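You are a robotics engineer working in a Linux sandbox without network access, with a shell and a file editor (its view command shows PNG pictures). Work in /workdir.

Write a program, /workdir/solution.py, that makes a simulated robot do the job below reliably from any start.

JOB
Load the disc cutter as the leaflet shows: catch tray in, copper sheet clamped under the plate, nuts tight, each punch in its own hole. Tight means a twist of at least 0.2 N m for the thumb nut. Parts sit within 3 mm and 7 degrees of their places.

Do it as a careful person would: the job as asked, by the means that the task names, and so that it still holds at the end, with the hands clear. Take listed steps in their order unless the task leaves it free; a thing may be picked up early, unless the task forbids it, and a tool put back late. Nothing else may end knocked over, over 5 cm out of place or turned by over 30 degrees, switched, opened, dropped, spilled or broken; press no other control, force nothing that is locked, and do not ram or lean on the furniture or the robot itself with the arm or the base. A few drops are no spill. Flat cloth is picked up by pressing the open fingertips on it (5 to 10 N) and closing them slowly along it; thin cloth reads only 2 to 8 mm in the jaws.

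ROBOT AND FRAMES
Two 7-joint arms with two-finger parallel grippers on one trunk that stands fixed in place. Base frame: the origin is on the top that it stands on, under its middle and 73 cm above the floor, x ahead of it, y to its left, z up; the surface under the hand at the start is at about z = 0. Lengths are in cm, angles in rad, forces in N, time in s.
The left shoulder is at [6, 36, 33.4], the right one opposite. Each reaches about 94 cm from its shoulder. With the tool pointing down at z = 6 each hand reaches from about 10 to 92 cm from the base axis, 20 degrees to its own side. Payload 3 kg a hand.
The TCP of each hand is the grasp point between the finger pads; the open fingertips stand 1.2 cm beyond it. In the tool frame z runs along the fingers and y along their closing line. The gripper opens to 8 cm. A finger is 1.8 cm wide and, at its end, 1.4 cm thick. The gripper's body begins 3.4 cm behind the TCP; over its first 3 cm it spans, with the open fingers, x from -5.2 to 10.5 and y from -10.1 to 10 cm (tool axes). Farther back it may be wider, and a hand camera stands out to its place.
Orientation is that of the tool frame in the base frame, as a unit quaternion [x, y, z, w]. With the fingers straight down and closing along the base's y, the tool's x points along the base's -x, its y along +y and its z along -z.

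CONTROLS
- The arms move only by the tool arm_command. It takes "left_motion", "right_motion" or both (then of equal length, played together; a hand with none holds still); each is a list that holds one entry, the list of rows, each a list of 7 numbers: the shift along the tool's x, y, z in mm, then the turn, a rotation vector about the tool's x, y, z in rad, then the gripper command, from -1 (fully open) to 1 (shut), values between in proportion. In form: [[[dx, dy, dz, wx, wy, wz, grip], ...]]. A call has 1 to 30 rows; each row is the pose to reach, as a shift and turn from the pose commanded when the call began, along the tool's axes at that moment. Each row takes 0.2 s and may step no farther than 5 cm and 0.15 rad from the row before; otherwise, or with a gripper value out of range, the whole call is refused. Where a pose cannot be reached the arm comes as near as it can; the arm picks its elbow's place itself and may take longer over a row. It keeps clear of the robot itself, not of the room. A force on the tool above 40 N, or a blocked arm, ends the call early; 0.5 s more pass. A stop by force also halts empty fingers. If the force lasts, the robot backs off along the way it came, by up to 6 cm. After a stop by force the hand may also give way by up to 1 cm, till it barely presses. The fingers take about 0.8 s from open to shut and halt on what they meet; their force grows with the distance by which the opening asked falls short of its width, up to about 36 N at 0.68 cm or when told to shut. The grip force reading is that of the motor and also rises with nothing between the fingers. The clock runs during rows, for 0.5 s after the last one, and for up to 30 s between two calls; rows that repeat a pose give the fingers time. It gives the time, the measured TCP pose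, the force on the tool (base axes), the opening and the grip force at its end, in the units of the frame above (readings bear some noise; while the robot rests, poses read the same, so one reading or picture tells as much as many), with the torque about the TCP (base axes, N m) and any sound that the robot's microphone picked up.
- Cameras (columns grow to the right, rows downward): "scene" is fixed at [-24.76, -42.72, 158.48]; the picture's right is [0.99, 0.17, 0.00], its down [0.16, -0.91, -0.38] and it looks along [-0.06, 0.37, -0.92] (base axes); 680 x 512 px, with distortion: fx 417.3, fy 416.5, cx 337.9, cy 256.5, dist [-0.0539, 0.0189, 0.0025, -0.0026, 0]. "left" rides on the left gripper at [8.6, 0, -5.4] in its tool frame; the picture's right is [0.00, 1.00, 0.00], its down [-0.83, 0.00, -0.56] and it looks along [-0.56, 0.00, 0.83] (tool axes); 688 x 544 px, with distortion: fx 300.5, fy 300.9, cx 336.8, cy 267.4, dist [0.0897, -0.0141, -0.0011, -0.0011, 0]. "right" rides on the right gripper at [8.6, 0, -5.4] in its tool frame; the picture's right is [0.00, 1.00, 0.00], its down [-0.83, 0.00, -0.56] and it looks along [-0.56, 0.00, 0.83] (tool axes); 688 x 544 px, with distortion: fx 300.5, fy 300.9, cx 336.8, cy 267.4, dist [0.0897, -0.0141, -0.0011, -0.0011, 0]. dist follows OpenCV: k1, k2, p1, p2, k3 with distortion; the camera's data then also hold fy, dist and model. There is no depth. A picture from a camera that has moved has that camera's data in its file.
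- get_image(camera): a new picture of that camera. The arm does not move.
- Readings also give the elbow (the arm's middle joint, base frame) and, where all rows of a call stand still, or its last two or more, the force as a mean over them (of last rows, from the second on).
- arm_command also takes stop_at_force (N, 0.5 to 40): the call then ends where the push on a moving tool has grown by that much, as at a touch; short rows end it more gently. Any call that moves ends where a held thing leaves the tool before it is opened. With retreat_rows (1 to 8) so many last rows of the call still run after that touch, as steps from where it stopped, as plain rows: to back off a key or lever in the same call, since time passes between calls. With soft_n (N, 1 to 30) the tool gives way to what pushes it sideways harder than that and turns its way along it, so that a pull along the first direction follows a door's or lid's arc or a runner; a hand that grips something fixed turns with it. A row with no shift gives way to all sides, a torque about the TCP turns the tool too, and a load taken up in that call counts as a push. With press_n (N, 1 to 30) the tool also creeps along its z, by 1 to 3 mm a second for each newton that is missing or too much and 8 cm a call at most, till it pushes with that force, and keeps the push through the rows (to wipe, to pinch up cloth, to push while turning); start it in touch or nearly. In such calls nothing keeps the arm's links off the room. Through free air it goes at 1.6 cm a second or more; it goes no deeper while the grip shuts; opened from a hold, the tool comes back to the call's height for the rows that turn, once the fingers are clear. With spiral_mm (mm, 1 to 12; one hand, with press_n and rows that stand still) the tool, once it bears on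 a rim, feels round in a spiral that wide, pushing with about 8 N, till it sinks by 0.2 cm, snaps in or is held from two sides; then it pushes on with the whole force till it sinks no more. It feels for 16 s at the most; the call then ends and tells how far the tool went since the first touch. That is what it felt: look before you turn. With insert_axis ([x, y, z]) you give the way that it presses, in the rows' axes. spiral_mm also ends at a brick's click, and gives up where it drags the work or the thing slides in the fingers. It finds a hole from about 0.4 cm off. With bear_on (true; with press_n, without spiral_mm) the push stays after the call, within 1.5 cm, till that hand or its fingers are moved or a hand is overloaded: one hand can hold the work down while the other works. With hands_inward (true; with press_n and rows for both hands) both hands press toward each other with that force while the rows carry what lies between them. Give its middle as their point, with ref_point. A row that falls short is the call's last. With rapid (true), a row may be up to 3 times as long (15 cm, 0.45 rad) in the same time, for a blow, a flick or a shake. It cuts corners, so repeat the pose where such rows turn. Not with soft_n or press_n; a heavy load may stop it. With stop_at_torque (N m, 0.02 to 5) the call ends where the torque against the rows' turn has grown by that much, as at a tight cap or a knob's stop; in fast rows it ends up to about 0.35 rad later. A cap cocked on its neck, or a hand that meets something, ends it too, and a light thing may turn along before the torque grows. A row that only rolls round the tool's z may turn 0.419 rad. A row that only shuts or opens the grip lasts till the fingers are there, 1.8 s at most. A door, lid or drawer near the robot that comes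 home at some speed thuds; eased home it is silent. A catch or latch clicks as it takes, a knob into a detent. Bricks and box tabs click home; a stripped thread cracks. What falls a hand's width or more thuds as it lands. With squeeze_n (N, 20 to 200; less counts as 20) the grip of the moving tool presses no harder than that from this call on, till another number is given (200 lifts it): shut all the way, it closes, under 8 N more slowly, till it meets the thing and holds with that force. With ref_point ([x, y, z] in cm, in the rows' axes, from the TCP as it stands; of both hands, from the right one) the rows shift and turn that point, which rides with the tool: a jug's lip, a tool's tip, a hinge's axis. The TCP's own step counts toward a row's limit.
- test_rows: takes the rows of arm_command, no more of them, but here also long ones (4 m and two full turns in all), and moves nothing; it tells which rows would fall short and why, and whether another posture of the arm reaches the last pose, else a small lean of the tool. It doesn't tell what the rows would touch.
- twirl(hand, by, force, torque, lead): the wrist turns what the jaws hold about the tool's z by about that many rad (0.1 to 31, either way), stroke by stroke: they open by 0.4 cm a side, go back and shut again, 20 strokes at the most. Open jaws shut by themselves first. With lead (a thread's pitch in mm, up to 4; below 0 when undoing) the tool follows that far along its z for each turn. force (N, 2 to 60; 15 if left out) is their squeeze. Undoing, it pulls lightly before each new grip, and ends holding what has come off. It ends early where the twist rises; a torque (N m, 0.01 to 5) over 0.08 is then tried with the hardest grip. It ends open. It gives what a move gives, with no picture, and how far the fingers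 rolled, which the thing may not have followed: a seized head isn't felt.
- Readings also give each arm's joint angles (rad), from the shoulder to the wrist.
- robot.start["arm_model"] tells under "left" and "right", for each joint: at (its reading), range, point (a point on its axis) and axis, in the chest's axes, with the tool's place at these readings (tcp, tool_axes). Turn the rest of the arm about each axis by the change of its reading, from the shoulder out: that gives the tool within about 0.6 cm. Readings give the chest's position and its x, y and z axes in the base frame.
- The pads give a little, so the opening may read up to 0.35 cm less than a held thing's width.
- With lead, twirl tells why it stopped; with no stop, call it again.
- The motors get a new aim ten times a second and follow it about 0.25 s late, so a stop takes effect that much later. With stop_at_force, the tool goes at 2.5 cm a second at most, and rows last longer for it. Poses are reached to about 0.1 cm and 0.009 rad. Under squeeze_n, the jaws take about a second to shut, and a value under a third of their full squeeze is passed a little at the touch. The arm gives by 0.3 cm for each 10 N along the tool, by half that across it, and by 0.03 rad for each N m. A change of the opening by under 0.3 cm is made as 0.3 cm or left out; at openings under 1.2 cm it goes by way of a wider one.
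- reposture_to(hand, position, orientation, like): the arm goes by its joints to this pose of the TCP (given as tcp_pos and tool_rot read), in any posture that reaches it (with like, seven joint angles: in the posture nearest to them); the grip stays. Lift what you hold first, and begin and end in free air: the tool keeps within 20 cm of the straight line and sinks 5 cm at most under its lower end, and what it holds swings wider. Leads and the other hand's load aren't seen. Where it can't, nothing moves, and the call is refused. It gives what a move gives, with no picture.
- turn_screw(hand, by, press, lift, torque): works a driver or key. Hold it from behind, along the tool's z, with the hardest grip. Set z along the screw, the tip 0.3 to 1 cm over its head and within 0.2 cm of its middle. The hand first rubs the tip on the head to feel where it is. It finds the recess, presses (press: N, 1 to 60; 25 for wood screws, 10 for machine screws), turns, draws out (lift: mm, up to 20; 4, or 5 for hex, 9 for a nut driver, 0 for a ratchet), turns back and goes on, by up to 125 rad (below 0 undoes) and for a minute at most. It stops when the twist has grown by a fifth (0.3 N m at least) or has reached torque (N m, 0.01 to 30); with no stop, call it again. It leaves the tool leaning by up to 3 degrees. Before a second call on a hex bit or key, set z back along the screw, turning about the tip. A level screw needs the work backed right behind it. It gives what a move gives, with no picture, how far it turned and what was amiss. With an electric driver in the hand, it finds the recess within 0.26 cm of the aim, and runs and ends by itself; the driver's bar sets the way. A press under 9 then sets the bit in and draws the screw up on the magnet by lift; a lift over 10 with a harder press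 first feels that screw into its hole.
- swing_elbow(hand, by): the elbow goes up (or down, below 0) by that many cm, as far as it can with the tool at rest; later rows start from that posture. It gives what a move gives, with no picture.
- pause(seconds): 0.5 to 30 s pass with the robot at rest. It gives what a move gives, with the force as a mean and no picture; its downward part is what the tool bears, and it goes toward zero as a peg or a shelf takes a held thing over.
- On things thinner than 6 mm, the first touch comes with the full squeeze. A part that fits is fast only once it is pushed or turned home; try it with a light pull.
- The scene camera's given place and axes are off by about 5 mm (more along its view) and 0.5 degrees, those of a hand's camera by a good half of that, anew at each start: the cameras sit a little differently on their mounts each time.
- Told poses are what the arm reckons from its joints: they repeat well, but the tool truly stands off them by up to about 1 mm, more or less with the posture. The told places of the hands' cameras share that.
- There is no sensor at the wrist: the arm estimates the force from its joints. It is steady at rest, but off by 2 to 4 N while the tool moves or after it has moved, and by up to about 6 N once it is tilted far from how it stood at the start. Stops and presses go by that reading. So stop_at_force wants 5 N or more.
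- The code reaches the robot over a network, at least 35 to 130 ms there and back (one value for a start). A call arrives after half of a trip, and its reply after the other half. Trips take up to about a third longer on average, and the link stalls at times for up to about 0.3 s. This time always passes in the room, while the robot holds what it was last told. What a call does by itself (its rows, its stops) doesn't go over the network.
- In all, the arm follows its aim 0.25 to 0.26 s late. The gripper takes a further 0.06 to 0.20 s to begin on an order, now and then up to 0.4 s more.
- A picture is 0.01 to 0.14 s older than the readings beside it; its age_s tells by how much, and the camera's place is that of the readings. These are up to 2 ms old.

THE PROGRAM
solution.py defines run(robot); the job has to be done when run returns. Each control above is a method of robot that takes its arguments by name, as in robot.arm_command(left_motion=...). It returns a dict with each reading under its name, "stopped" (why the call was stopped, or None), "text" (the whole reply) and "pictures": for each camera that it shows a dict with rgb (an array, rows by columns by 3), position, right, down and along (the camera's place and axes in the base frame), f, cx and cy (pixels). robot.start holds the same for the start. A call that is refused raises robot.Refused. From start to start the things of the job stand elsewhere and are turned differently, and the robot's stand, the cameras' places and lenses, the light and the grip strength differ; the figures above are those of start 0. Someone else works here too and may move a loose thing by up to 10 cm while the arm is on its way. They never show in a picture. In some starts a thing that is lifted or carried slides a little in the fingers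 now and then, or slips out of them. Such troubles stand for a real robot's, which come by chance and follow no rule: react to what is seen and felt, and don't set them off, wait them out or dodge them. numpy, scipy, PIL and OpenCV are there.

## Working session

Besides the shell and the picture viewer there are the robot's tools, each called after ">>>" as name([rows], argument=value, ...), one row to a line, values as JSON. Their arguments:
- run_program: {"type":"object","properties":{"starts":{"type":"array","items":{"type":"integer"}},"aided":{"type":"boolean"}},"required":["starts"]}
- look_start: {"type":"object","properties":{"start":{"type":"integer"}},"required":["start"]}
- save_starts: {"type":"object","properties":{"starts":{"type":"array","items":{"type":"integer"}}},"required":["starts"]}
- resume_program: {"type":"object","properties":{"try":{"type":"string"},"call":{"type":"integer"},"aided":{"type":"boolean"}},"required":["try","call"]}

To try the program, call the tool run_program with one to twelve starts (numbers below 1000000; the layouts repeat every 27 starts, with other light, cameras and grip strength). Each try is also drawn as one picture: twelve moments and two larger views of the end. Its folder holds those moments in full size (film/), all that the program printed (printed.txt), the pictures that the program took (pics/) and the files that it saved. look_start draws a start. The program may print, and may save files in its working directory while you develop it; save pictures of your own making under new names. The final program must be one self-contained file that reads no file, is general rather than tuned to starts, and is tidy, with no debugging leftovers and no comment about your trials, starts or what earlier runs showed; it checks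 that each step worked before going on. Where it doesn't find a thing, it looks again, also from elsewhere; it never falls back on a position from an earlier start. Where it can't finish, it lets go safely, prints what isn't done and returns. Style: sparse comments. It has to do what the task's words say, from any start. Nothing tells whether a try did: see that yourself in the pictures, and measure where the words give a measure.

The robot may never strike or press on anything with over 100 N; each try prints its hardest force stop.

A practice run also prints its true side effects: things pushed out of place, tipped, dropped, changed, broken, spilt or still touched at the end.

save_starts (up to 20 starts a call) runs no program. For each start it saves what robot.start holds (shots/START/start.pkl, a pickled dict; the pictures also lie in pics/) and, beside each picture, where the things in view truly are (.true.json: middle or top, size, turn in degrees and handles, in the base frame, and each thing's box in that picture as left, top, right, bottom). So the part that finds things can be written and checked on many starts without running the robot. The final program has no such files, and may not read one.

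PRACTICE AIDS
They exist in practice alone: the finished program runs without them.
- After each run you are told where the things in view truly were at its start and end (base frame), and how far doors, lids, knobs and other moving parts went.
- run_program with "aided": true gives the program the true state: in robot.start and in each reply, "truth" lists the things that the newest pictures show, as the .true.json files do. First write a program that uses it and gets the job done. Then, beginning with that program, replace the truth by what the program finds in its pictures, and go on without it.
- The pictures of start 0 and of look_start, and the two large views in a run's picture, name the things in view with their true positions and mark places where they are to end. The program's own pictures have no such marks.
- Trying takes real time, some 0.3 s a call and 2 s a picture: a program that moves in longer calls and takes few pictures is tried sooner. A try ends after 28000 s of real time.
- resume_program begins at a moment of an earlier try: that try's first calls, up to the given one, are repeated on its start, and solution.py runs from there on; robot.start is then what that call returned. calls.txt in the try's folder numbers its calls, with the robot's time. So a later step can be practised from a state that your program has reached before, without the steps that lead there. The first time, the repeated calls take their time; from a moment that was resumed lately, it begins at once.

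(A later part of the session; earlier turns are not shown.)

```bash
cd /workdir; grep -v "^\[49\|track" runs/019_start7/log.txt | cut -c1-400 | sed -n '13,75p'
```

```text
[62 110s cpu31] MOVE 22 mm punch right aside[-21.5, -4.5, 0.1] cost 0.0+0.0+0.6 pick yaw 105 lean -0  place yaw -180 lean -0 grip [0.0, 0.0, 4.3]
[75 137s cpu31]   sight 22 mm punch at[-8.1, 1.5, 10.5] tilt 1 s0.84 ERR[-0.16, 0.02, -0.01] truetilt 0 change [-0.01, 0.06, -0.0] -0.4 w 2.16 | cutter 
[78 140s cpu31]   sight 22 mm punch at[-21.6, -4.6, 9.7] tilt 1 s0.84 ERR[-0.18, -0.04, 0.03] truetilt 0 change [-0.04, -0.01, -0.01] -0.2 w 2.16 | cutter 
[81 144s cpu31]   sight 22 mm punch at[-21.4, -4.5, 3.8] tilt 0 s0.84 ERR[-0.16, -0.02, 0.04] truetilt 1 change [-0.02, -0.02, -0.0] -0.0 w 2.16 | cutter 
[83 148s cpu31]   lower True short [-0.03, 0.06, 0.04] F [1.8, -1.1, 0.7]
[87 154s cpu31]   -> not done 22 mm punch at[-21.5, -4.4, 2.6] tilt 0 s0.96 ERR[-0.11, 0.01, -0.03] truetilt 0
[87 154s cpu31] MOVE catch tray right final cost 0.0+1.1+0.3 pick yaw -90 lean 1  place yaw 0 lean 0 grip [-4.85, 0.0, 1.42]
[98 170s cpu32]   sight catch tray at[-6.3, -21.7, 8.8] tilt 2 s0.51 ERR[-0.06, -0.17, 0.05] truetilt 0 dyaw 0.8 change [-0.02, 0.01, -0.13] -2.2 w 1.52 | cutter 
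[101 178s cpu32]   sight catch tray at[-7.7, -0.0, 9.2] tilt 2 s0.51 ERR[0.05, 0.01, -0.03] truetilt 0 dyaw 0.5 change [0.07, -0.01, -0.0] -0.5 w 1.52 | cutter [-0.1, 0.04, -0.1] truetilt 0 dyaw 0.1
[104 182s cpu32]   sight catch tray at[-7.6, -0.1, 4.8] tilt 0 s0.51 ERR[0.04, -0.02, 0.02] truetilt 2 dyaw 0.6 change [-0.02, -0.03, -0.03] -0.0 w 1.52 | cutter [-0.1, 0.04, -0.1] truetilt 0 dyaw 0.1
[107 193s cpu32]   stop arm_command {'stop_at_force': 8} | stopped in row 27 (right hand): the force on the tool changed by as much as was asked; the commanded pose now  | tcp [-4.9, -0.04, 2.63] F [0.6, -2.0, -1.8] w 1.52 ["right joints allow a turn about the tool's z of: [1.571, -5.411]"]
[108 194s cpu32]   lower True short [-0.01, -0.01, 0.1] F [-0.4, -1.4, -1.2]
[114 202s cpu32]   seat True catch tray at[-1.4, 0.0, 2.2] tilt 0 s0.82 ERR[-0.07, 0.06, -0.05] truetilt 0 dyaw 0.3 rel [-0.15, 0.02, 1.26]
[114 202s cpu32]   -> DONE catch tray at[-1.4, 0.0, 2.2] tilt 0 s0.82 ERR[-0.07, 0.06, -0.05] truetilt 0 dyaw 0.3
[114 202s cpu32] MOVE copper sheet right final cost 0.0+1.0+1.2 pick yaw 90 lean 0  place yaw 90 lean 0 grip [0.0, 0.0, 0.32]
[127 219s cpu33]   sight copper sheet at[-4.7, 20.0, 9.2] tilt 0 s0.95 ERR[-0.1, 0.04, 0.07] truetilt 0 dyaw -0.1 change [-0.02, 0.06, -0.03] 0.0 w 5.36 | cutter 
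[131 223s cpu33]   sight copper sheet at[0.0, 0.1, 12.2] tilt 0 s0.95 ERR[-0.12, -0.01, 0.04] truetilt 0 dyaw 0.2 change [-0.02, -0.01, -0.01] 0.0 w 5.36 | cutter [-0.12, 0.03, -0.06] truetilt 0 dyaw -0.0
[134 227s cpu33]   sight copper sheet at[-0.0, 0.0, 8.7] tilt 0 s0.95 ERR[-0.16, 0.04, 0.06] truetilt 0 dyaw -0.3 change [0.03, 0.0, 0.04] -0.1 w 5.36 | cutter [-0.12, 0.03, -0.06] truetilt 0 dyaw -0.0
[136 233s cpu33]   lower True short [0.03, -0.01, 0.05] F [-1.5, -1.4, -2.0]
[142 243s cpu33]   seat True copper sheet at[0.0, 0.0, 5.2] tilt 0 s0.98 ERR[-0.07, 0.05, -0.03] truetilt 0 dyaw 0.1 rel [0.06, 0.02, 5.17]
[142 243s cpu33]   -> DONE copper sheet at[0.0, 0.0, 5.2] tilt 0 s0.98 ERR[-0.07, 0.05, -0.03] truetilt 0 dyaw 0.1
[142 243s cpu34] MOVE guide plate right final cost 0.7+0.7+1.2 pick yaw 90 lean -0  place yaw 90 lean -0 grip [0.0, 0.0, 1.77]
[154 261s cpu34]   sight guide plate at[10.5, -0.0, 9.3] tilt 0 s0.87 ERR[-0.1, 0.09, -0.01] truetilt 0 dyaw -0.0 change [-0.04, 0.07, 0.01] -0.2 w 4.2 | cutter 
[157 263s cpu34]   sight guide plate at[-0.1, -0.0, 12.8] tilt 0 s0.87 ERR[-0.09, 0.03, 0.03] truetilt 0 dyaw 0.0 change [0.04, -0.02, 0.0] 0.2 w 4.2 | cutter [-0.13, 0.03, -0.1] truetilt 0 dyaw 0.1
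[160 266s cpu34]   sight guide plate at[-0.0, -0.0, 9.2] tilt 0 s0.87 ERR[-0.17, 0.03, 0.07] truetilt 0 dyaw 0.0 change [-0.04, 0.02, -0.04] 0.0 w 4.2 | cutter [-0.13, 0.03, -0.1] truetilt 0 dyaw 0.1
[162 273s cpu34]   stop arm_command {'stop_at_force': 7} | stopped in row 24 (right hand): the force on the tool changed by as much as was asked; the commanded pose now  | tcp [0.06, -0.02, 7.06] F [-0.9, -1.6, -5.4] w 4.2 ["right joints allow a turn about the tool's z of: [3.142, -3.84]"]
[162 273s cpu34]   lower True short [0.0, 0.01, 0.12] F [-0.9, -1.6, -5.4]
[168 283s cpu34]   seat True guide plate at[0.0, -0.0, 5.8] tilt 0 s0.92 ERR[-0.08, -0.0, -0.01] truetilt 0 dyaw -0.1 rel [0.02, 0.02, 5.22]
[168 283s cpu34]   -> DONE guide plate at[0.0, -0.0, 5.8] tilt 0 s0.92 ERR[-0.08, -0.0, -0.01] truetilt 0 dyaw -0.1
[168 283s cpu35] MOVE thumb nut right final cost 0.0+0.0+0.1 pick yaw 139 lean 0  place yaw 105 lean -0 grip [0.0, 0.0, 1.42]
[181 301s cpu35]   sight thumb nut at[-14.8, 6.4, 7.8] tilt 1 s0.84 ERR[-0.27, 0.04, -0.1] truetilt 0 change [-0.13, 0.07, 0.08] -0.4 w 2.48 | cutter 
[184 303s cpu35]   sight thumb nut at[-0.0, -8.6, 15.0] tilt 1 s0.84 ERR[-0.15, 0.14, -0.09] truetilt 0 change [0.03, -0.01, -0.01] -0.6 w 2.48 | cutter [-0.08, 0.07, -0.08] truetilt 0 dyaw -0.1
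[187 307s cpu35]   sight thumb nut at[-0.0, -8.6, 9.3] tilt 0 s0.84 ERR[-0.17, 0.08, -0.12] truetilt 1 change [-0.02, 0.01, 0.0] 0.2 w 2.48 | cutter [-0.11, 0.04, -0.06] truetilt 0 dyaw -0.2
[189 312s cpu35]   stop arm_command {'stop_at_force': 7} | stopped in row 14 (right hand): the force on the tool changed by as much as was asked; the commanded pose now  | tcp [0.02, -8.56, 8.6] F [0.7, 0.5, -1.9] w 2.48 ["right joints allow a turn about the tool's z of: [3.665, -3.491]"]
[190 312s cpu35]   lower True short [-0.04, 0.07, -0.06] F [-1.5, 1.7, -1.9]
[196 323s cpu35]   seat True thumb nut at[-0.0, -8.5, 8.0] tilt 0 s0.89 ERR[-0.17, 0.09, 0.06] truetilt 0 rel [-0.06, -8.53, 7.23]
[196 323s cpu35]   -> DONE thumb nut at[-0.0, -8.5, 8.0] tilt 0 s0.89 ERR[-0.17, 0.09, 0.06] truetilt 0
[196 323s cpu35] MOVE thumb nut left final cost 0.8+1.1+1.2 pick yaw -15 lean 18  place yaw -30 lean 0 grip [0.0, 0.0, 1.7]
[210 342s cpu36]   sight thumb nut at[14.8, 26.3, 8.0] tilt 18 s0.82 ERR[-0.22, -0.02, -0.04] truetilt 18 change [-0.01, -0.03, 0.01] -0.0 w 2.52 | cutter 
[213 346s cpu36]   sight thumb nut at[0.0, 8.6, 15.0] tilt 0 s0.82 ERR[-0.1, 0.02, 0.03] truetilt 0 change [-0.09, -0.0, -0.03] 0.3 w 2.52 | cutter [-0.1, -0.0, -0.02] truetilt 0 dyaw -0.2
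[216 350s cpu36]   sight thumb nut at[0.1, 8.5, 9.5] tilt 0 s0.82 ERR[-0.05, -0.03, -0.04] truetilt 0 change [0.0, -0.01, 0.0] -0.0 w 2.52 | cutter [-0.12, 0.02, 0.0] truetilt 0 dyaw -0.2
[218 354s cpu36]   stop arm_command {'stop_at_force': 7} | stopped in row 14 (left hand): the force on the tool changed by as much as was asked; the commanded pose now l | tcp [0.02, 8.61, 8.93] F [-0.7, 0.3, 0.8] w 2.52 ["left joints allow a turn about the tool's z of: [3.491, -2.967]"]
[219 355s cpu36]   lower True short [-0.01, -0.03, -0.09] F [-0.7, 0.2, 0.8]
[225 364s cpu36]   seat True thumb nut at[-0.0, 8.6, 8.0] tilt 1 s0.90 ERR[-0.17, 0.03, 0.0] truetilt 0 rel [-0.04, 8.62, 7.12]
[225 364s cpu36]   -> DONE thumb nut at[-0.0, 8.6, 8.0] tilt 1 s0.90 ERR[-0.17, 0.03, 0.0] truetilt 0
[230 373s cpu36]   seat True thumb nut at[-0.0, 8.6, 8.0] tilt 0 s0.92 ERR[-0.14, -0.01, 0.04] truetilt 0 rel [-0.05, 8.57, 7.17]
[232 388s cpu36]   stop twirl {'torque': 0.03} | the twist at the wrist rose to the torque asked for | tcp [0.01, 8.59, 8.87] F [-3.1, -1.7, -1.4] w 3.92 ['fingers rolled: 0.035', 'strokes: 2']
[235 393s cpu36]   seat True thumb nut at[-0.0, 8.5, 8.0] tilt 1 s0.90 ERR[-0.15, -0.02, 0.06] truetilt 0 rel [-0.07, 8.58, 7.16]
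[235 393s cpu36] TROUBLE a nut did not screw down
[285 467s cpu46] SURVEY cutter base at[0.0, -0.0, 4.5] tilt 0 s0.00 ERR[-0.12, 0.01, -0.04] truetilt 0 dyaw -0.1 leaflet [18.2, -1.0]
[285 467s cpu46]     10 mm punch at[10.0, 20.0, 3.6] tilt 0 s0.66 ERR[-0.14, 0.07, -0.0] truetilt 0
[285 467s cpu46]     12 mm punch at[10.0, -15.4, 3.6] tilt 0 s0.66 ERR[-0.11, 0.04, -0.0] truetilt 0
[285 467s cpu46]     14 mm punch at[-12.9, -11.9, 0.8] tilt 90 s0.53 ERR[-0.14, -0.02, -0.01] truetilt 90
[285 467s cpu46]     16 mm punch at[-14.1, 16.5, 2.7] tilt 0 s0.74 ERR[-0.15, 0.03, 0.0] truetilt 0
[285 467s cpu46]     19 mm punch at[5.8, -24.8, 3.5] tilt 0 s0.58 ERR[-0.09, -0.0, -0.08] truetilt 0
[285 467s cpu46]     22 mm punch at[-21.5, -4.4, 2.7] tilt 0 s0.78 ERR[-0.11, 0.0, -0.0] truetilt 0
[290 478s cpu46]   seat True thumb nut at[-0.1, 8.5, 8.0] tilt 1 s0.91 ERR[-0.18, -0.01, 0.01] truetilt 0 rel [-0.06, 8.59, 7.14]
[292 494s cpu46]   stop twirl {'torque': 0.03} | the twist at the wrist rose to the torque asked for | tcp [0.03, 8.56, 8.8] F [0.0, 0.4, -1.7] w 3.92 ['fingers rolled: 0.035', 'strokes: 2']
[295 498s cpu46]   seat True thumb nut at[-0.0, 8.5, 8.0] tilt 0 s0.90 ERR[-0.15, -0.02, 0.05] truetilt 0 rel [-0.04, 8.58, 7.16]
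[295 498s cpu46] TROUBLE a nut did not screw down
[345 573s cpu57] SURVEY cutter base at[-0.0, -0.0, 4.6] tilt 0 s0.00 ERR[-0.12, 0.0, -0.02] truetilt 0 dyaw -0.1 leaflet [18.2, -1.0]
[345 573s cpu57]     10 mm punch at[10.0, 20.0, 3.6] tilt 0 s0.68 ERR[-0.14, 0.05, -0.0] truetilt 0
[345 573s cpu57]     12 mm punch at[10.0, -15.4, 3.6] tilt 0 s0.66 ERR[-0.1, 0.04, 0.0] truetilt 0
```

```bash
cd /workdir; grep -v "not done\|NO WAY\|MOVE thumb" runs/019_start13/log.txt | sed -n '13,32p;75,100p' | cut -c1-260; grep -c "NO WAY" runs/019_start13/log.txt; tail -12 runs/019_start13/log.txt | cut -c1-200; tail -14 runs/019_start13/calls.txt | cut -c1-200
```

```text
[55 100s cpu28] MOVE catch tray left final cost 1.8+0.0+1.3 pick yaw -180 lean 30  place yaw -180 lean 30 grip [-4.85, 0.0, 1.71]
[60 110s cpu28]   track catch tray at[-3.3, -20.5, 1.9] tilt 0 s0.92 ERR[-0.04, 0.1, 0.05] truetilt 0 dyaw 0.1
[63 115s cpu28]   track catch tray at[-3.3, -20.5, 1.9] tilt 0 s0.89 ERR[-0.05, 0.09, 0.07] truetilt 0 dyaw 0.1
[67 121s cpu28]   sight catch tray at[-3.2, -20.4, 9.0] tilt 0 s0.89 ERR[0.03, 0.12, 0.11] truetilt 0 dyaw 0.1 change [0.02, -0.03, 0.0] -0.1 w 1.54 | cutter 
[71 125s cpu28]   sight catch tray at[-7.7, 0.0, 9.1] tilt 0 s0.89 ERR[-0.04, 0.11, 0.03] truetilt 0 dyaw -0.1 change [0.01, 0.0, 0.02] 0.3 w 1.54 | cutter [-0.02, 0.11, -0.08] truetilt 0 dyaw 0.2
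[74 129s cpu28]   sight catch tray at[-7.6, 0.0, 4.8] tilt 0 s0.89 ERR[0.02, 0.11, 0.09] truetilt 0 dyaw 0.3 change [0.02, -0.01, -0.02] 0.0 w 1.54 | cutter [-0.02, 0.1, -0.03] truetilt 0 dyaw 0.1
[77 139s cpu28]   stop arm_command {'stop_at_force': 8} | stopped in row 22 (left hand): the force on the tool changed by as much as was asked; the commanded pose now l | tcp [-6.18, -0.03, 3.16] F [-1.2, -1.7, 2.3] w 1.54 ["left joints allow a turn about the 
[78 142s cpu28]   lower True short [-0.04, -0.05, 0.15] F [-2.4, -2.8, 5.5]
[84 152s cpu28]   seat True catch tray at[-1.4, 0.0, 2.3] tilt 0 s0.83 ERR[-0.08, 0.09, 0.05] truetilt 0 dyaw 0.5 rel [-0.06, -0.01, 1.34]
[84 152s cpu28]   -> DONE catch tray at[-1.4, 0.0, 2.3] tilt 0 s0.83 ERR[-0.08, 0.09, 0.05] truetilt 0 dyaw 0.5
[84 152s cpu29] MOVE copper sheet right final cost 0.4+0.6+1.2 pick yaw -90 lean 0  place yaw 90 lean -0 grip [0.0, 2.0, 0.32]
[87 157s cpu29] REFUSED reposture_to it found no way there; nothing moved
[89 158s cpu29] REFUSED reposture_to it found no way there; nothing moved
[91 160s cpu29] REFUSED reposture_to it found no way there; nothing moved
[93 161s cpu29] REFUSED reposture_to it found no way there; nothing moved
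[95 162s cpu29] REFUSED reposture_to it found no way there; nothing moved
[95 162s cpu29] MOVE copper sheet right final cost 0.4+0.4+1.2 pick yaw 90 lean -0  place yaw 90 lean -0 grip [0.0, -2.0, 0.32]
[96 162s cpu29] REFUSED reposture_to it found no way there; nothing moved
[98 166s cpu29] REFUSED reposture_to it found no way there; nothing moved
[100 167s cpu29] REFUSED reposture_to it found no way there; nothing moved
[207 309s cpu35]   stop arm_command {'stop_at_force': 7} | stopped in row 8 (right hand): the force on the tool changed by as much as was asked; the commanded pose now l | tcp [-0.12, -0.07, 10.25] F [0.9, 2.8, -6.7] w 4.2 ["right joints allow a turn about the
[208 314s cpu35]   stop arm_command {'press_n': 10} | stopped in row 3 (right hand): it sank and bears again, or is held from two sides; the commanded pose is now t | tcp [0.05, -0.08, 7.58] F [0.3, 3.1, -7.0] w 4.2 ["right joints allow a turn about the tool's
[208 314s cpu35]   lower True short [0.25, -0.03, 0.08] F [0.3, 3.1, -7.0]
[214 324s cpu35]   seat False guide plate at[0.0, -0.1, 5.9] tilt 0 s0.91 ERR[-0.07, 0.01, -0.01] truetilt 0 dyaw -0.4 rel [0.24, 0.04, 5.23]
[214 324s cpu36] MOVE guide plate right final cost 0.7+1.0+1.2 pick yaw 90 lean -0  place yaw 90 lean -0 grip [0.0, 0.0, 1.77]
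[219 331s cpu36]   track guide plate at[-0.0, -0.1, 5.9] tilt 0 s0.93 ERR[-0.08, 0.02, 0.02] truetilt 0 dyaw -0.4
[222 336s cpu36]   track guide plate at[0.0, -0.1, 5.9] tilt 0 s0.84 ERR[-0.07, 0.03, -0.0] truetilt 0 dyaw -0.4
[226 342s cpu36]   sight guide plate at[-0.0, -0.1, 12.8] tilt 1 s0.84 ERR[-0.02, -0.01, -0.03] truetilt 1 dyaw -0.4 change [-0.0, 0.05, -0.0] -1.0 w 4.2 | cutter 
[229 344s cpu37]   sight guide plate at[-0.3, -0.1, 12.8] tilt 1 s0.84 ERR[-0.05, 0.03, -0.03] truetilt 1 dyaw -0.4 change [-0.02, -0.01, -0.0] -0.0 w 4.2 | cutter [-0.3, -0.02, -0.09] truetilt 0 dyaw -0.4
[232 347s cpu37]   sight guide plate at[-0.2, -0.1, 9.3] tilt 0 s0.84 ERR[-0.01, -0.0, 0.0] truetilt 0 dyaw -0.4 change [-0.03, 0.01, -0.01] 0.1 w 4.2 | cutter [-0.3, -0.02, -0.09] truetilt 0 dyaw -0.4
[234 352s cpu37]   stop arm_command {'stop_at_force': 7} | stopped in row 15 (right hand): the force on the tool changed by as much as was asked; the commanded pose now  | tcp [-0.06, -0.07, 9.04] F [-0.1, 4.9, -7.1] w 4.2 ["right joints allow a turn about the
[235 357s cpu37]   stop arm_command {'press_n': 10} | stopped in row 3 (right hand): it sank and bears again, or is held from two sides; the commanded pose is now t | tcp [0.02, -0.11, 8.06] F [-0.1, 4.6, -6.2] w 4.2 ["right joints allow a turn about the tool'
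[235 357s cpu37]   lower False short [0.2, 0.04, 1.07] F [-0.1, 4.6, -6.2]
[236 358s cpu37]   stop arm_command {'stop_at_force': 15} | stopped in row 3 (right hand): the force on the tool changed by as much as was asked; the commanded pose now l | tcp [0.01, -0.19, 8.05] F [-0.8, 0.0, -7.5] w 4.2 ["right joints allow a turn about the
[239 360s cpu37]   sight guide plate at[-0.3, -0.1, 12.8] tilt 4 s0.84 ERR[-0.09, -0.01, 0.0] truetilt 4 dyaw 0.3 change [0.02, 0.01, 0.06] 4.9 w 4.2 | cutter [-0.2, 0.08, -0.09] truetilt 0 dyaw -0.4
[242 364s cpu37]   sight guide plate at[-0.2, -0.1, 9.3] tilt 0 s0.84 ERR[-0.09, 0.05, 0.03] truetilt 0 dyaw -0.1 change [0.03, 0.0, -0.04] 0.1 w 4.2 | cutter [-0.2, 0.08, -0.09] truetilt 0 dyaw -0.4
[244 367s cpu37]   stop arm_command {'stop_at_force': 7} | stopped in row 7 (right hand): the force on the tool changed by as much as was asked; the commanded pose now l | tcp [-0.12, -0.21, 9.72] F [0.9, 1.7, -7.8] w 4.2 ["right joints allow a turn about the 
[245 379s cpu37]   stop arm_command {'press_n': 10} | stopped in row 3 (right hand): it sank and bears again, or is held from two sides; the commanded pose is now t | tcp [-0.01, -0.32, 6.92] F [0.5, 4.5, -3.9] w 4.2 ["right joints allow a turn about the tool'
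[245 379s cpu37]   lower True short [0.14, -0.12, -0.08] F [0.5, 4.5, -3.9]
[251 389s cpu37]   seat True guide plate at[-0.1, -0.2, 5.8] tilt 0 s0.90 ERR[-0.05, 0.05, -0.04] truetilt 0 dyaw 0.0 rel [0.02, -0.04, 5.22]
[251 389s cpu37]   -> DONE guide plate at[-0.1, -0.2, 5.8] tilt 0 s0.90 ERR[-0.05, 0.05, -0.04] truetilt 0 dyaw 0.0
[257 398s cpu37]   track thumb nut at[24.6, 31.5, 0.8] tilt 0 s0.92 ERR[-0.19, 0.09, -0.08] truetilt 0
[260 402s cpu37]   track thumb nut at[24.6, 31.5, 0.8] tilt 0 s0.88 ERR[-0.2, 0.1, -0.04] truetilt 0
[265 410s cpu38]   sight thumb nut at[24.6, 31.4, 7.7] tilt 1 s0.88 ERR[-0.12, 0.09, -0.03] truetilt 0 change [-0.1, -0.08, 0.09] -0.7 w 2.51 | cutter 
[269 415s cpu38]   sight thumb nut at[-0.1, -9.0, 14.7] tilt 1 s0.88 ERR[0.04, -0.09, -0.14] truetilt 0 change [-0.13, 0.01, 0.19] -0.5 w 2.49 | cutter [-0.05, 0.03, -0.1] truetilt 0 dyaw 0.2
[273 418s cpu38]   sight thumb nut at[-0.0, -8.7, 15.0] tilt 0 s0.88 ERR[0.1, -0.06, -0.07] truetilt 1 change [0.05, 0.04, 0.0] -0.1 w 2.49 | cutter [-0.05, 0.05, -0.05] truetilt 0 dyaw 0.2
103
[298 468s cpu47]   NO WAY right [0.68, 1.24, 1.03, 1.02, -1.0, 1.33, -3.54] [0.74, 0.26, 0.3, 2.17, -0.11, 0.72, 1.11]
[298 468s cpu47]   NO WAY right [0.68, 1.24, 1.03, 1.02, -1.0, 1.33, -3.54] [0.79, 0.16, 0.3, 2.41, -0.09, 0.58, -0.41]
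[298 468s cpu47]   NO WAY right [0.68, 1.24, 1.03, 1.02, -1.0, 1.33, -3.54] [0.8, 0.09, 0.3, 2.4, -0.04, 0.65, -0.44]
[298 468s cpu47]   NO WAY right [0.68, 1.24, 1.03, 1.02, -1.0, 1.33, -3.54] [0.77, 0.2, 0.3, 2.26, -0.09, 0.69, -0.43]
[298 468s cpu47]   NO WAY right [0.68, 1.24, 1.03, 1.02, -1.0, 1.33, -3.54] [0.86, 0.15, 0.3, 2.42, -0.08, 0.57, -1.92]
[298 468s cpu47]   NO WAY right [0.68, 1.24, 1.03, 1.02, -1.0, 1.33, -3.54] [0.86, 0.08, 0.3, 2.42, -0.04, 0.65, -1.95]
[298 468s cpu47]   NO WAY right [0.68, 1.24, 1.03, 1.02, -1.0, 1.33, -3.54] [0.83, 0.18, 0.3, 2.28, -0.08, 0.69, -1.95]
[298 468s cpu47]   NO WAY right [0.68, 1.24, 1.03, 1.02, -1.0, 1.33, -3.54] [-0.78, -0.7, 0.3, 2.51, 0.2, 1.31, -0.6]
[298 468s cpu47] TROUBLE the right arm found no way back
[298 468s cpu48]   NO WAY right [0.68, 1.24, 1.03, 1.02, -1.0, 1.33, -3.54] [-0.78, -0.7, 0.3, 2.51, 0.2, 1.31, -0.6]
[298 468s cpu48] TROUBLE the right arm found no way back
[298 468s cpu48] END
265 439.4 s reposture_to
266 447.2 s reposture_to
267 451.9 s reposture_to
268 452.1 s test_rows
269 453.5 s arm_command
270 454.3 s arm_command
271 454.4 s get_image
272 458.1 s arm_command
273 458.9 s arm_command
274 459.0 s get_image
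275 460.3 s arm_command
276 463.4 s arm_command
277 464.6 s arm_command
278 467.8 s arm_command
```

```bash
cd /workdir; grep -n "" runs/019_start13/log.txt | awk -F'[][ ]' '$2>=100 && $2<185' | cut -d: -f2- | cut -c1-200 | grep -v "REFUSED\|NO WAY\|not done"| head -40; grep -c REFUSED runs/019_start13/log.txt; awk -F'[][ ]' '$2>285' runs/019_start13/log.txt | grep -v "NO WAY" | cut -c1-300 | head -20; sed -n 84,125p runs/019_start13/calls.txt | tr '\n' ';'
```

```text
[104 170s cpu30] MOVE copper sheet right final cost 0.0+3.6+1.2 pick yaw 90 lean -0  place yaw 90 lean -0 grip [0.0, 0.0, 0.32]
[113 176s cpu31] MOVE copper sheet right final cost 0.0+3.7+1.2 pick yaw -90 lean 0  place yaw 90 lean -0 grip [0.0, 0.0, 0.32]
[123 188s cpu31] MOVE copper sheet right final cost 1.0+0.4+1.2 pick yaw -90 lean 15  place yaw 90 lean 15 grip [0.0, 0.0, 0.51]
[125 191s cpu31]   test_rows right hand would fall short: row 3 (row 3: the arm would meet the robot's body; short by 1.4 cm and 0.0 rad; no clear posture reaches the last pose from here; it does with
[125 191s cpu33] MOVE copper sheet right final cost 1.8+0.2+1.2 pick yaw -90 lean 0  place yaw 90 lean -0 grip [0.0, 4.0, 0.67]
[130 196s cpu33]   track copper sheet at[-4.6, 20.0, 2.2] tilt 0 s0.99 ERR[-0.08, 0.07, -0.03] truetilt 0 dyaw -0.1
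[133 200s cpu33]   track copper sheet at[-4.6, 20.0, 2.2] tilt 0 s0.97 ERR[-0.08, 0.06, -0.03] truetilt 0 dyaw -0.2
[137 207s cpu33]   sight copper sheet at[-4.6, 19.9, 9.2] tilt 0 s0.97 ERR[-0.09, 0.0, -0.02] truetilt 0 dyaw -0.4 change [-0.02, 0.0, 0.02] 0.1 w 5.36 | cutter 
[140 213s cpu33]   sight copper sheet at[-0.0, 0.1, 12.2] tilt 0 s0.97 ERR[-0.01, -0.04, -0.03] truetilt 0 dyaw -0.3 change [-0.01, 0.06, -0.02] 0.0 w 5.36 | cutter [-0.09, 0.11, -0.04] truetilt 0 dya
[143 216s cpu33]   sight copper sheet at[-0.1, 0.0, 8.8] tilt 0 s0.97 ERR[-0.05, 0.01, 0.0] truetilt 0 dyaw -0.3 change [-0.01, 0.03, -0.02] -0.1 w 5.36 | cutter [-0.09, 0.11, -0.04] truetilt 0 dyaw 0
[145 223s cpu33]   lower True short [-0.01, 0.05, 0.04] F [1.3, 2.5, 1.3]
[151 233s cpu34]   seat False copper sheet at[-0.0, 0.1, 5.2] tilt 1 s0.96 ERR[-0.09, -0.01, -0.02] truetilt 0 dyaw 0.1 rel [0.14, 0.17, 5.13]
[151 233s cpu34] MOVE copper sheet right final cost 0.0+1.8+1.2 pick yaw 90 lean 0  place yaw 90 lean 0 grip [0.0, 0.0, 0.32]
[156 238s cpu34]   track copper sheet at[0.0, 0.1, 5.3] tilt 1 s0.93 ERR[-0.08, -0.03, 0.02] truetilt 0 dyaw 0.2
[159 243s cpu34]   track copper sheet at[-0.0, 0.1, 5.2] tilt 0 s0.93 ERR[-0.09, -0.02, -0.03] truetilt 0 dyaw 0.2
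[164 251s cpu34]   sight copper sheet at[-0.1, 0.1, 12.1] tilt 0 s0.93 ERR[-0.1, 0.04, -0.02] truetilt 0 dyaw 0.1 change [-0.02, 0.04, 0.04] -0.0 w 5.34 | cutter 
[167 253s cpu34]   sight copper sheet at[-0.2, -0.0, 12.1] tilt 0 s0.93 ERR[-0.06, -0.03, 0.05] truetilt 0 dyaw 0.1 change [0.01, 0.03, -0.04] -0.0 w 5.34 | cutter [-0.09, 0.07, -0.09] truetilt 0 dyaw
[170 256s cpu34]   sight copper sheet at[-0.0, 0.0, 8.7] tilt 0 s0.93 ERR[-0.11, 0.02, -0.03] truetilt 0 dyaw 0.1 change [-0.05, -0.01, -0.02] 0.0 w 5.34 | cutter [-0.09, 0.07, -0.09] truetilt 0 dyaw 
[172 263s cpu34]   stop arm_command {'stop_at_force': 7} | stopped in row 24 (right hand): the force on the tool changed by as much as was asked; the commanded pose now  | tcp [0.02, -0.07, 5.57] F [0
[173 264s cpu34]   lower True short [-0.02, 0.0, 0.08] F [0.7, 1.7, 3.2]
[179 274s cpu34]   seat True copper sheet at[-0.1, -0.0, 5.2] tilt 1 s0.94 ERR[-0.14, 0.04, -0.02] truetilt 0 dyaw -0.1 rel [0.12, 0.03, 5.15]
[179 274s cpu34]   -> DONE copper sheet at[-0.1, -0.0, 5.2] tilt 1 s0.94 ERR[-0.14, 0.04, -0.02] truetilt 0 dyaw -0.1
[179 274s cpu35] MOVE guide plate right final cost 2.2+2.8+1.2 pick yaw 90 lean -0  place yaw 90 lean -0 grip [-1.2, 0.0, 1.77]
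[184 280s cpu35]   track guide plate at[10.5, -0.1, 2.4] tilt 0 s0.93 ERR[-0.07, 0.0, 0.02] truetilt 0 dyaw -0.1
20
[291 454s cpu43]   track thumb nut at[6.0, 26.5, 1.7] tilt 0 s0.84 ERR[-0.1, 0.05, -0.06] truetilt 0
[294 459s cpu43]   track thumb nut at[6.0, 26.5, 1.7] tilt 0 s0.80 ERR[-0.11, 0.05, -0.03] truetilt 0
[296 463s cpu43]   stop arm_command {'stop_at_force': 18} | stopped in row 14 (right hand): the held thing left the tool; the commanded pose is now the measured one | tcp [5.87, 26.91, 8.67] F [0.8, 2.9, -0.9] w 0.0 ["right joints allow a turn about the tool's z of: [5.934, 0.0]"]
[296 463s cpu43] TROUBLE a part slipped out of the fingers
[298 468s cpu44] TROUBLE the right arm found no way back
[298 468s cpu45] TROUBLE the right arm found no way back
[298 468s cpu46] TROUBLE the right arm found no way back
[298 468s cpu47] TROUBLE the right arm found no way back
[298 468s cpu48] TROUBLE the right arm found no way back
[298 468s cpu48] END
84 152.6 s get_image;85 155.7 s reposture_to;86 156.8 s reposture_to;87 158.2 s reposture_to;88 159.7 s reposture_to;89 160.9 s reposture_to;90 162.1 s reposture_to;91 165.8 s reposture_to;92 167.0 s reposture_to;93 168.6 s reposture_to;94 170.0 s reposture_to;95 172.2 s reposture_to;96 173.8 s reposture_to;97 175.2 s reposture_to;98 176.3 s reposture_to;99 179.1 s reposture_to;100 180.5 s reposture_to;101 181.8 s reposture_to;102 186.4 s reposture_to;103 187.9 s reposture_to;104 190.7 s reposture_to;105 190.8 s test_rows;106 193.7 s reposture_to;107 193.8 s test_rows;108 195.0 s arm_command;109 195.8 s arm_command;110 195.9 s get_image;111 199.6 s arm_command;112 200.4 s arm_command;113 200.5 s get_image;114 202.4 s arm_command;115 206.2 s arm_command;116 207.1 s arm_command;117 207.2 s get_image;118 212.0 s reposture_to;119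 212.9 s arm_command;120 213.0 s get_image;121 215.3 s arm_command;122 216.2 s arm_command;123 216.3 s get_image;124 217.4 s arm_command;125 223.0 s arm_command;
```

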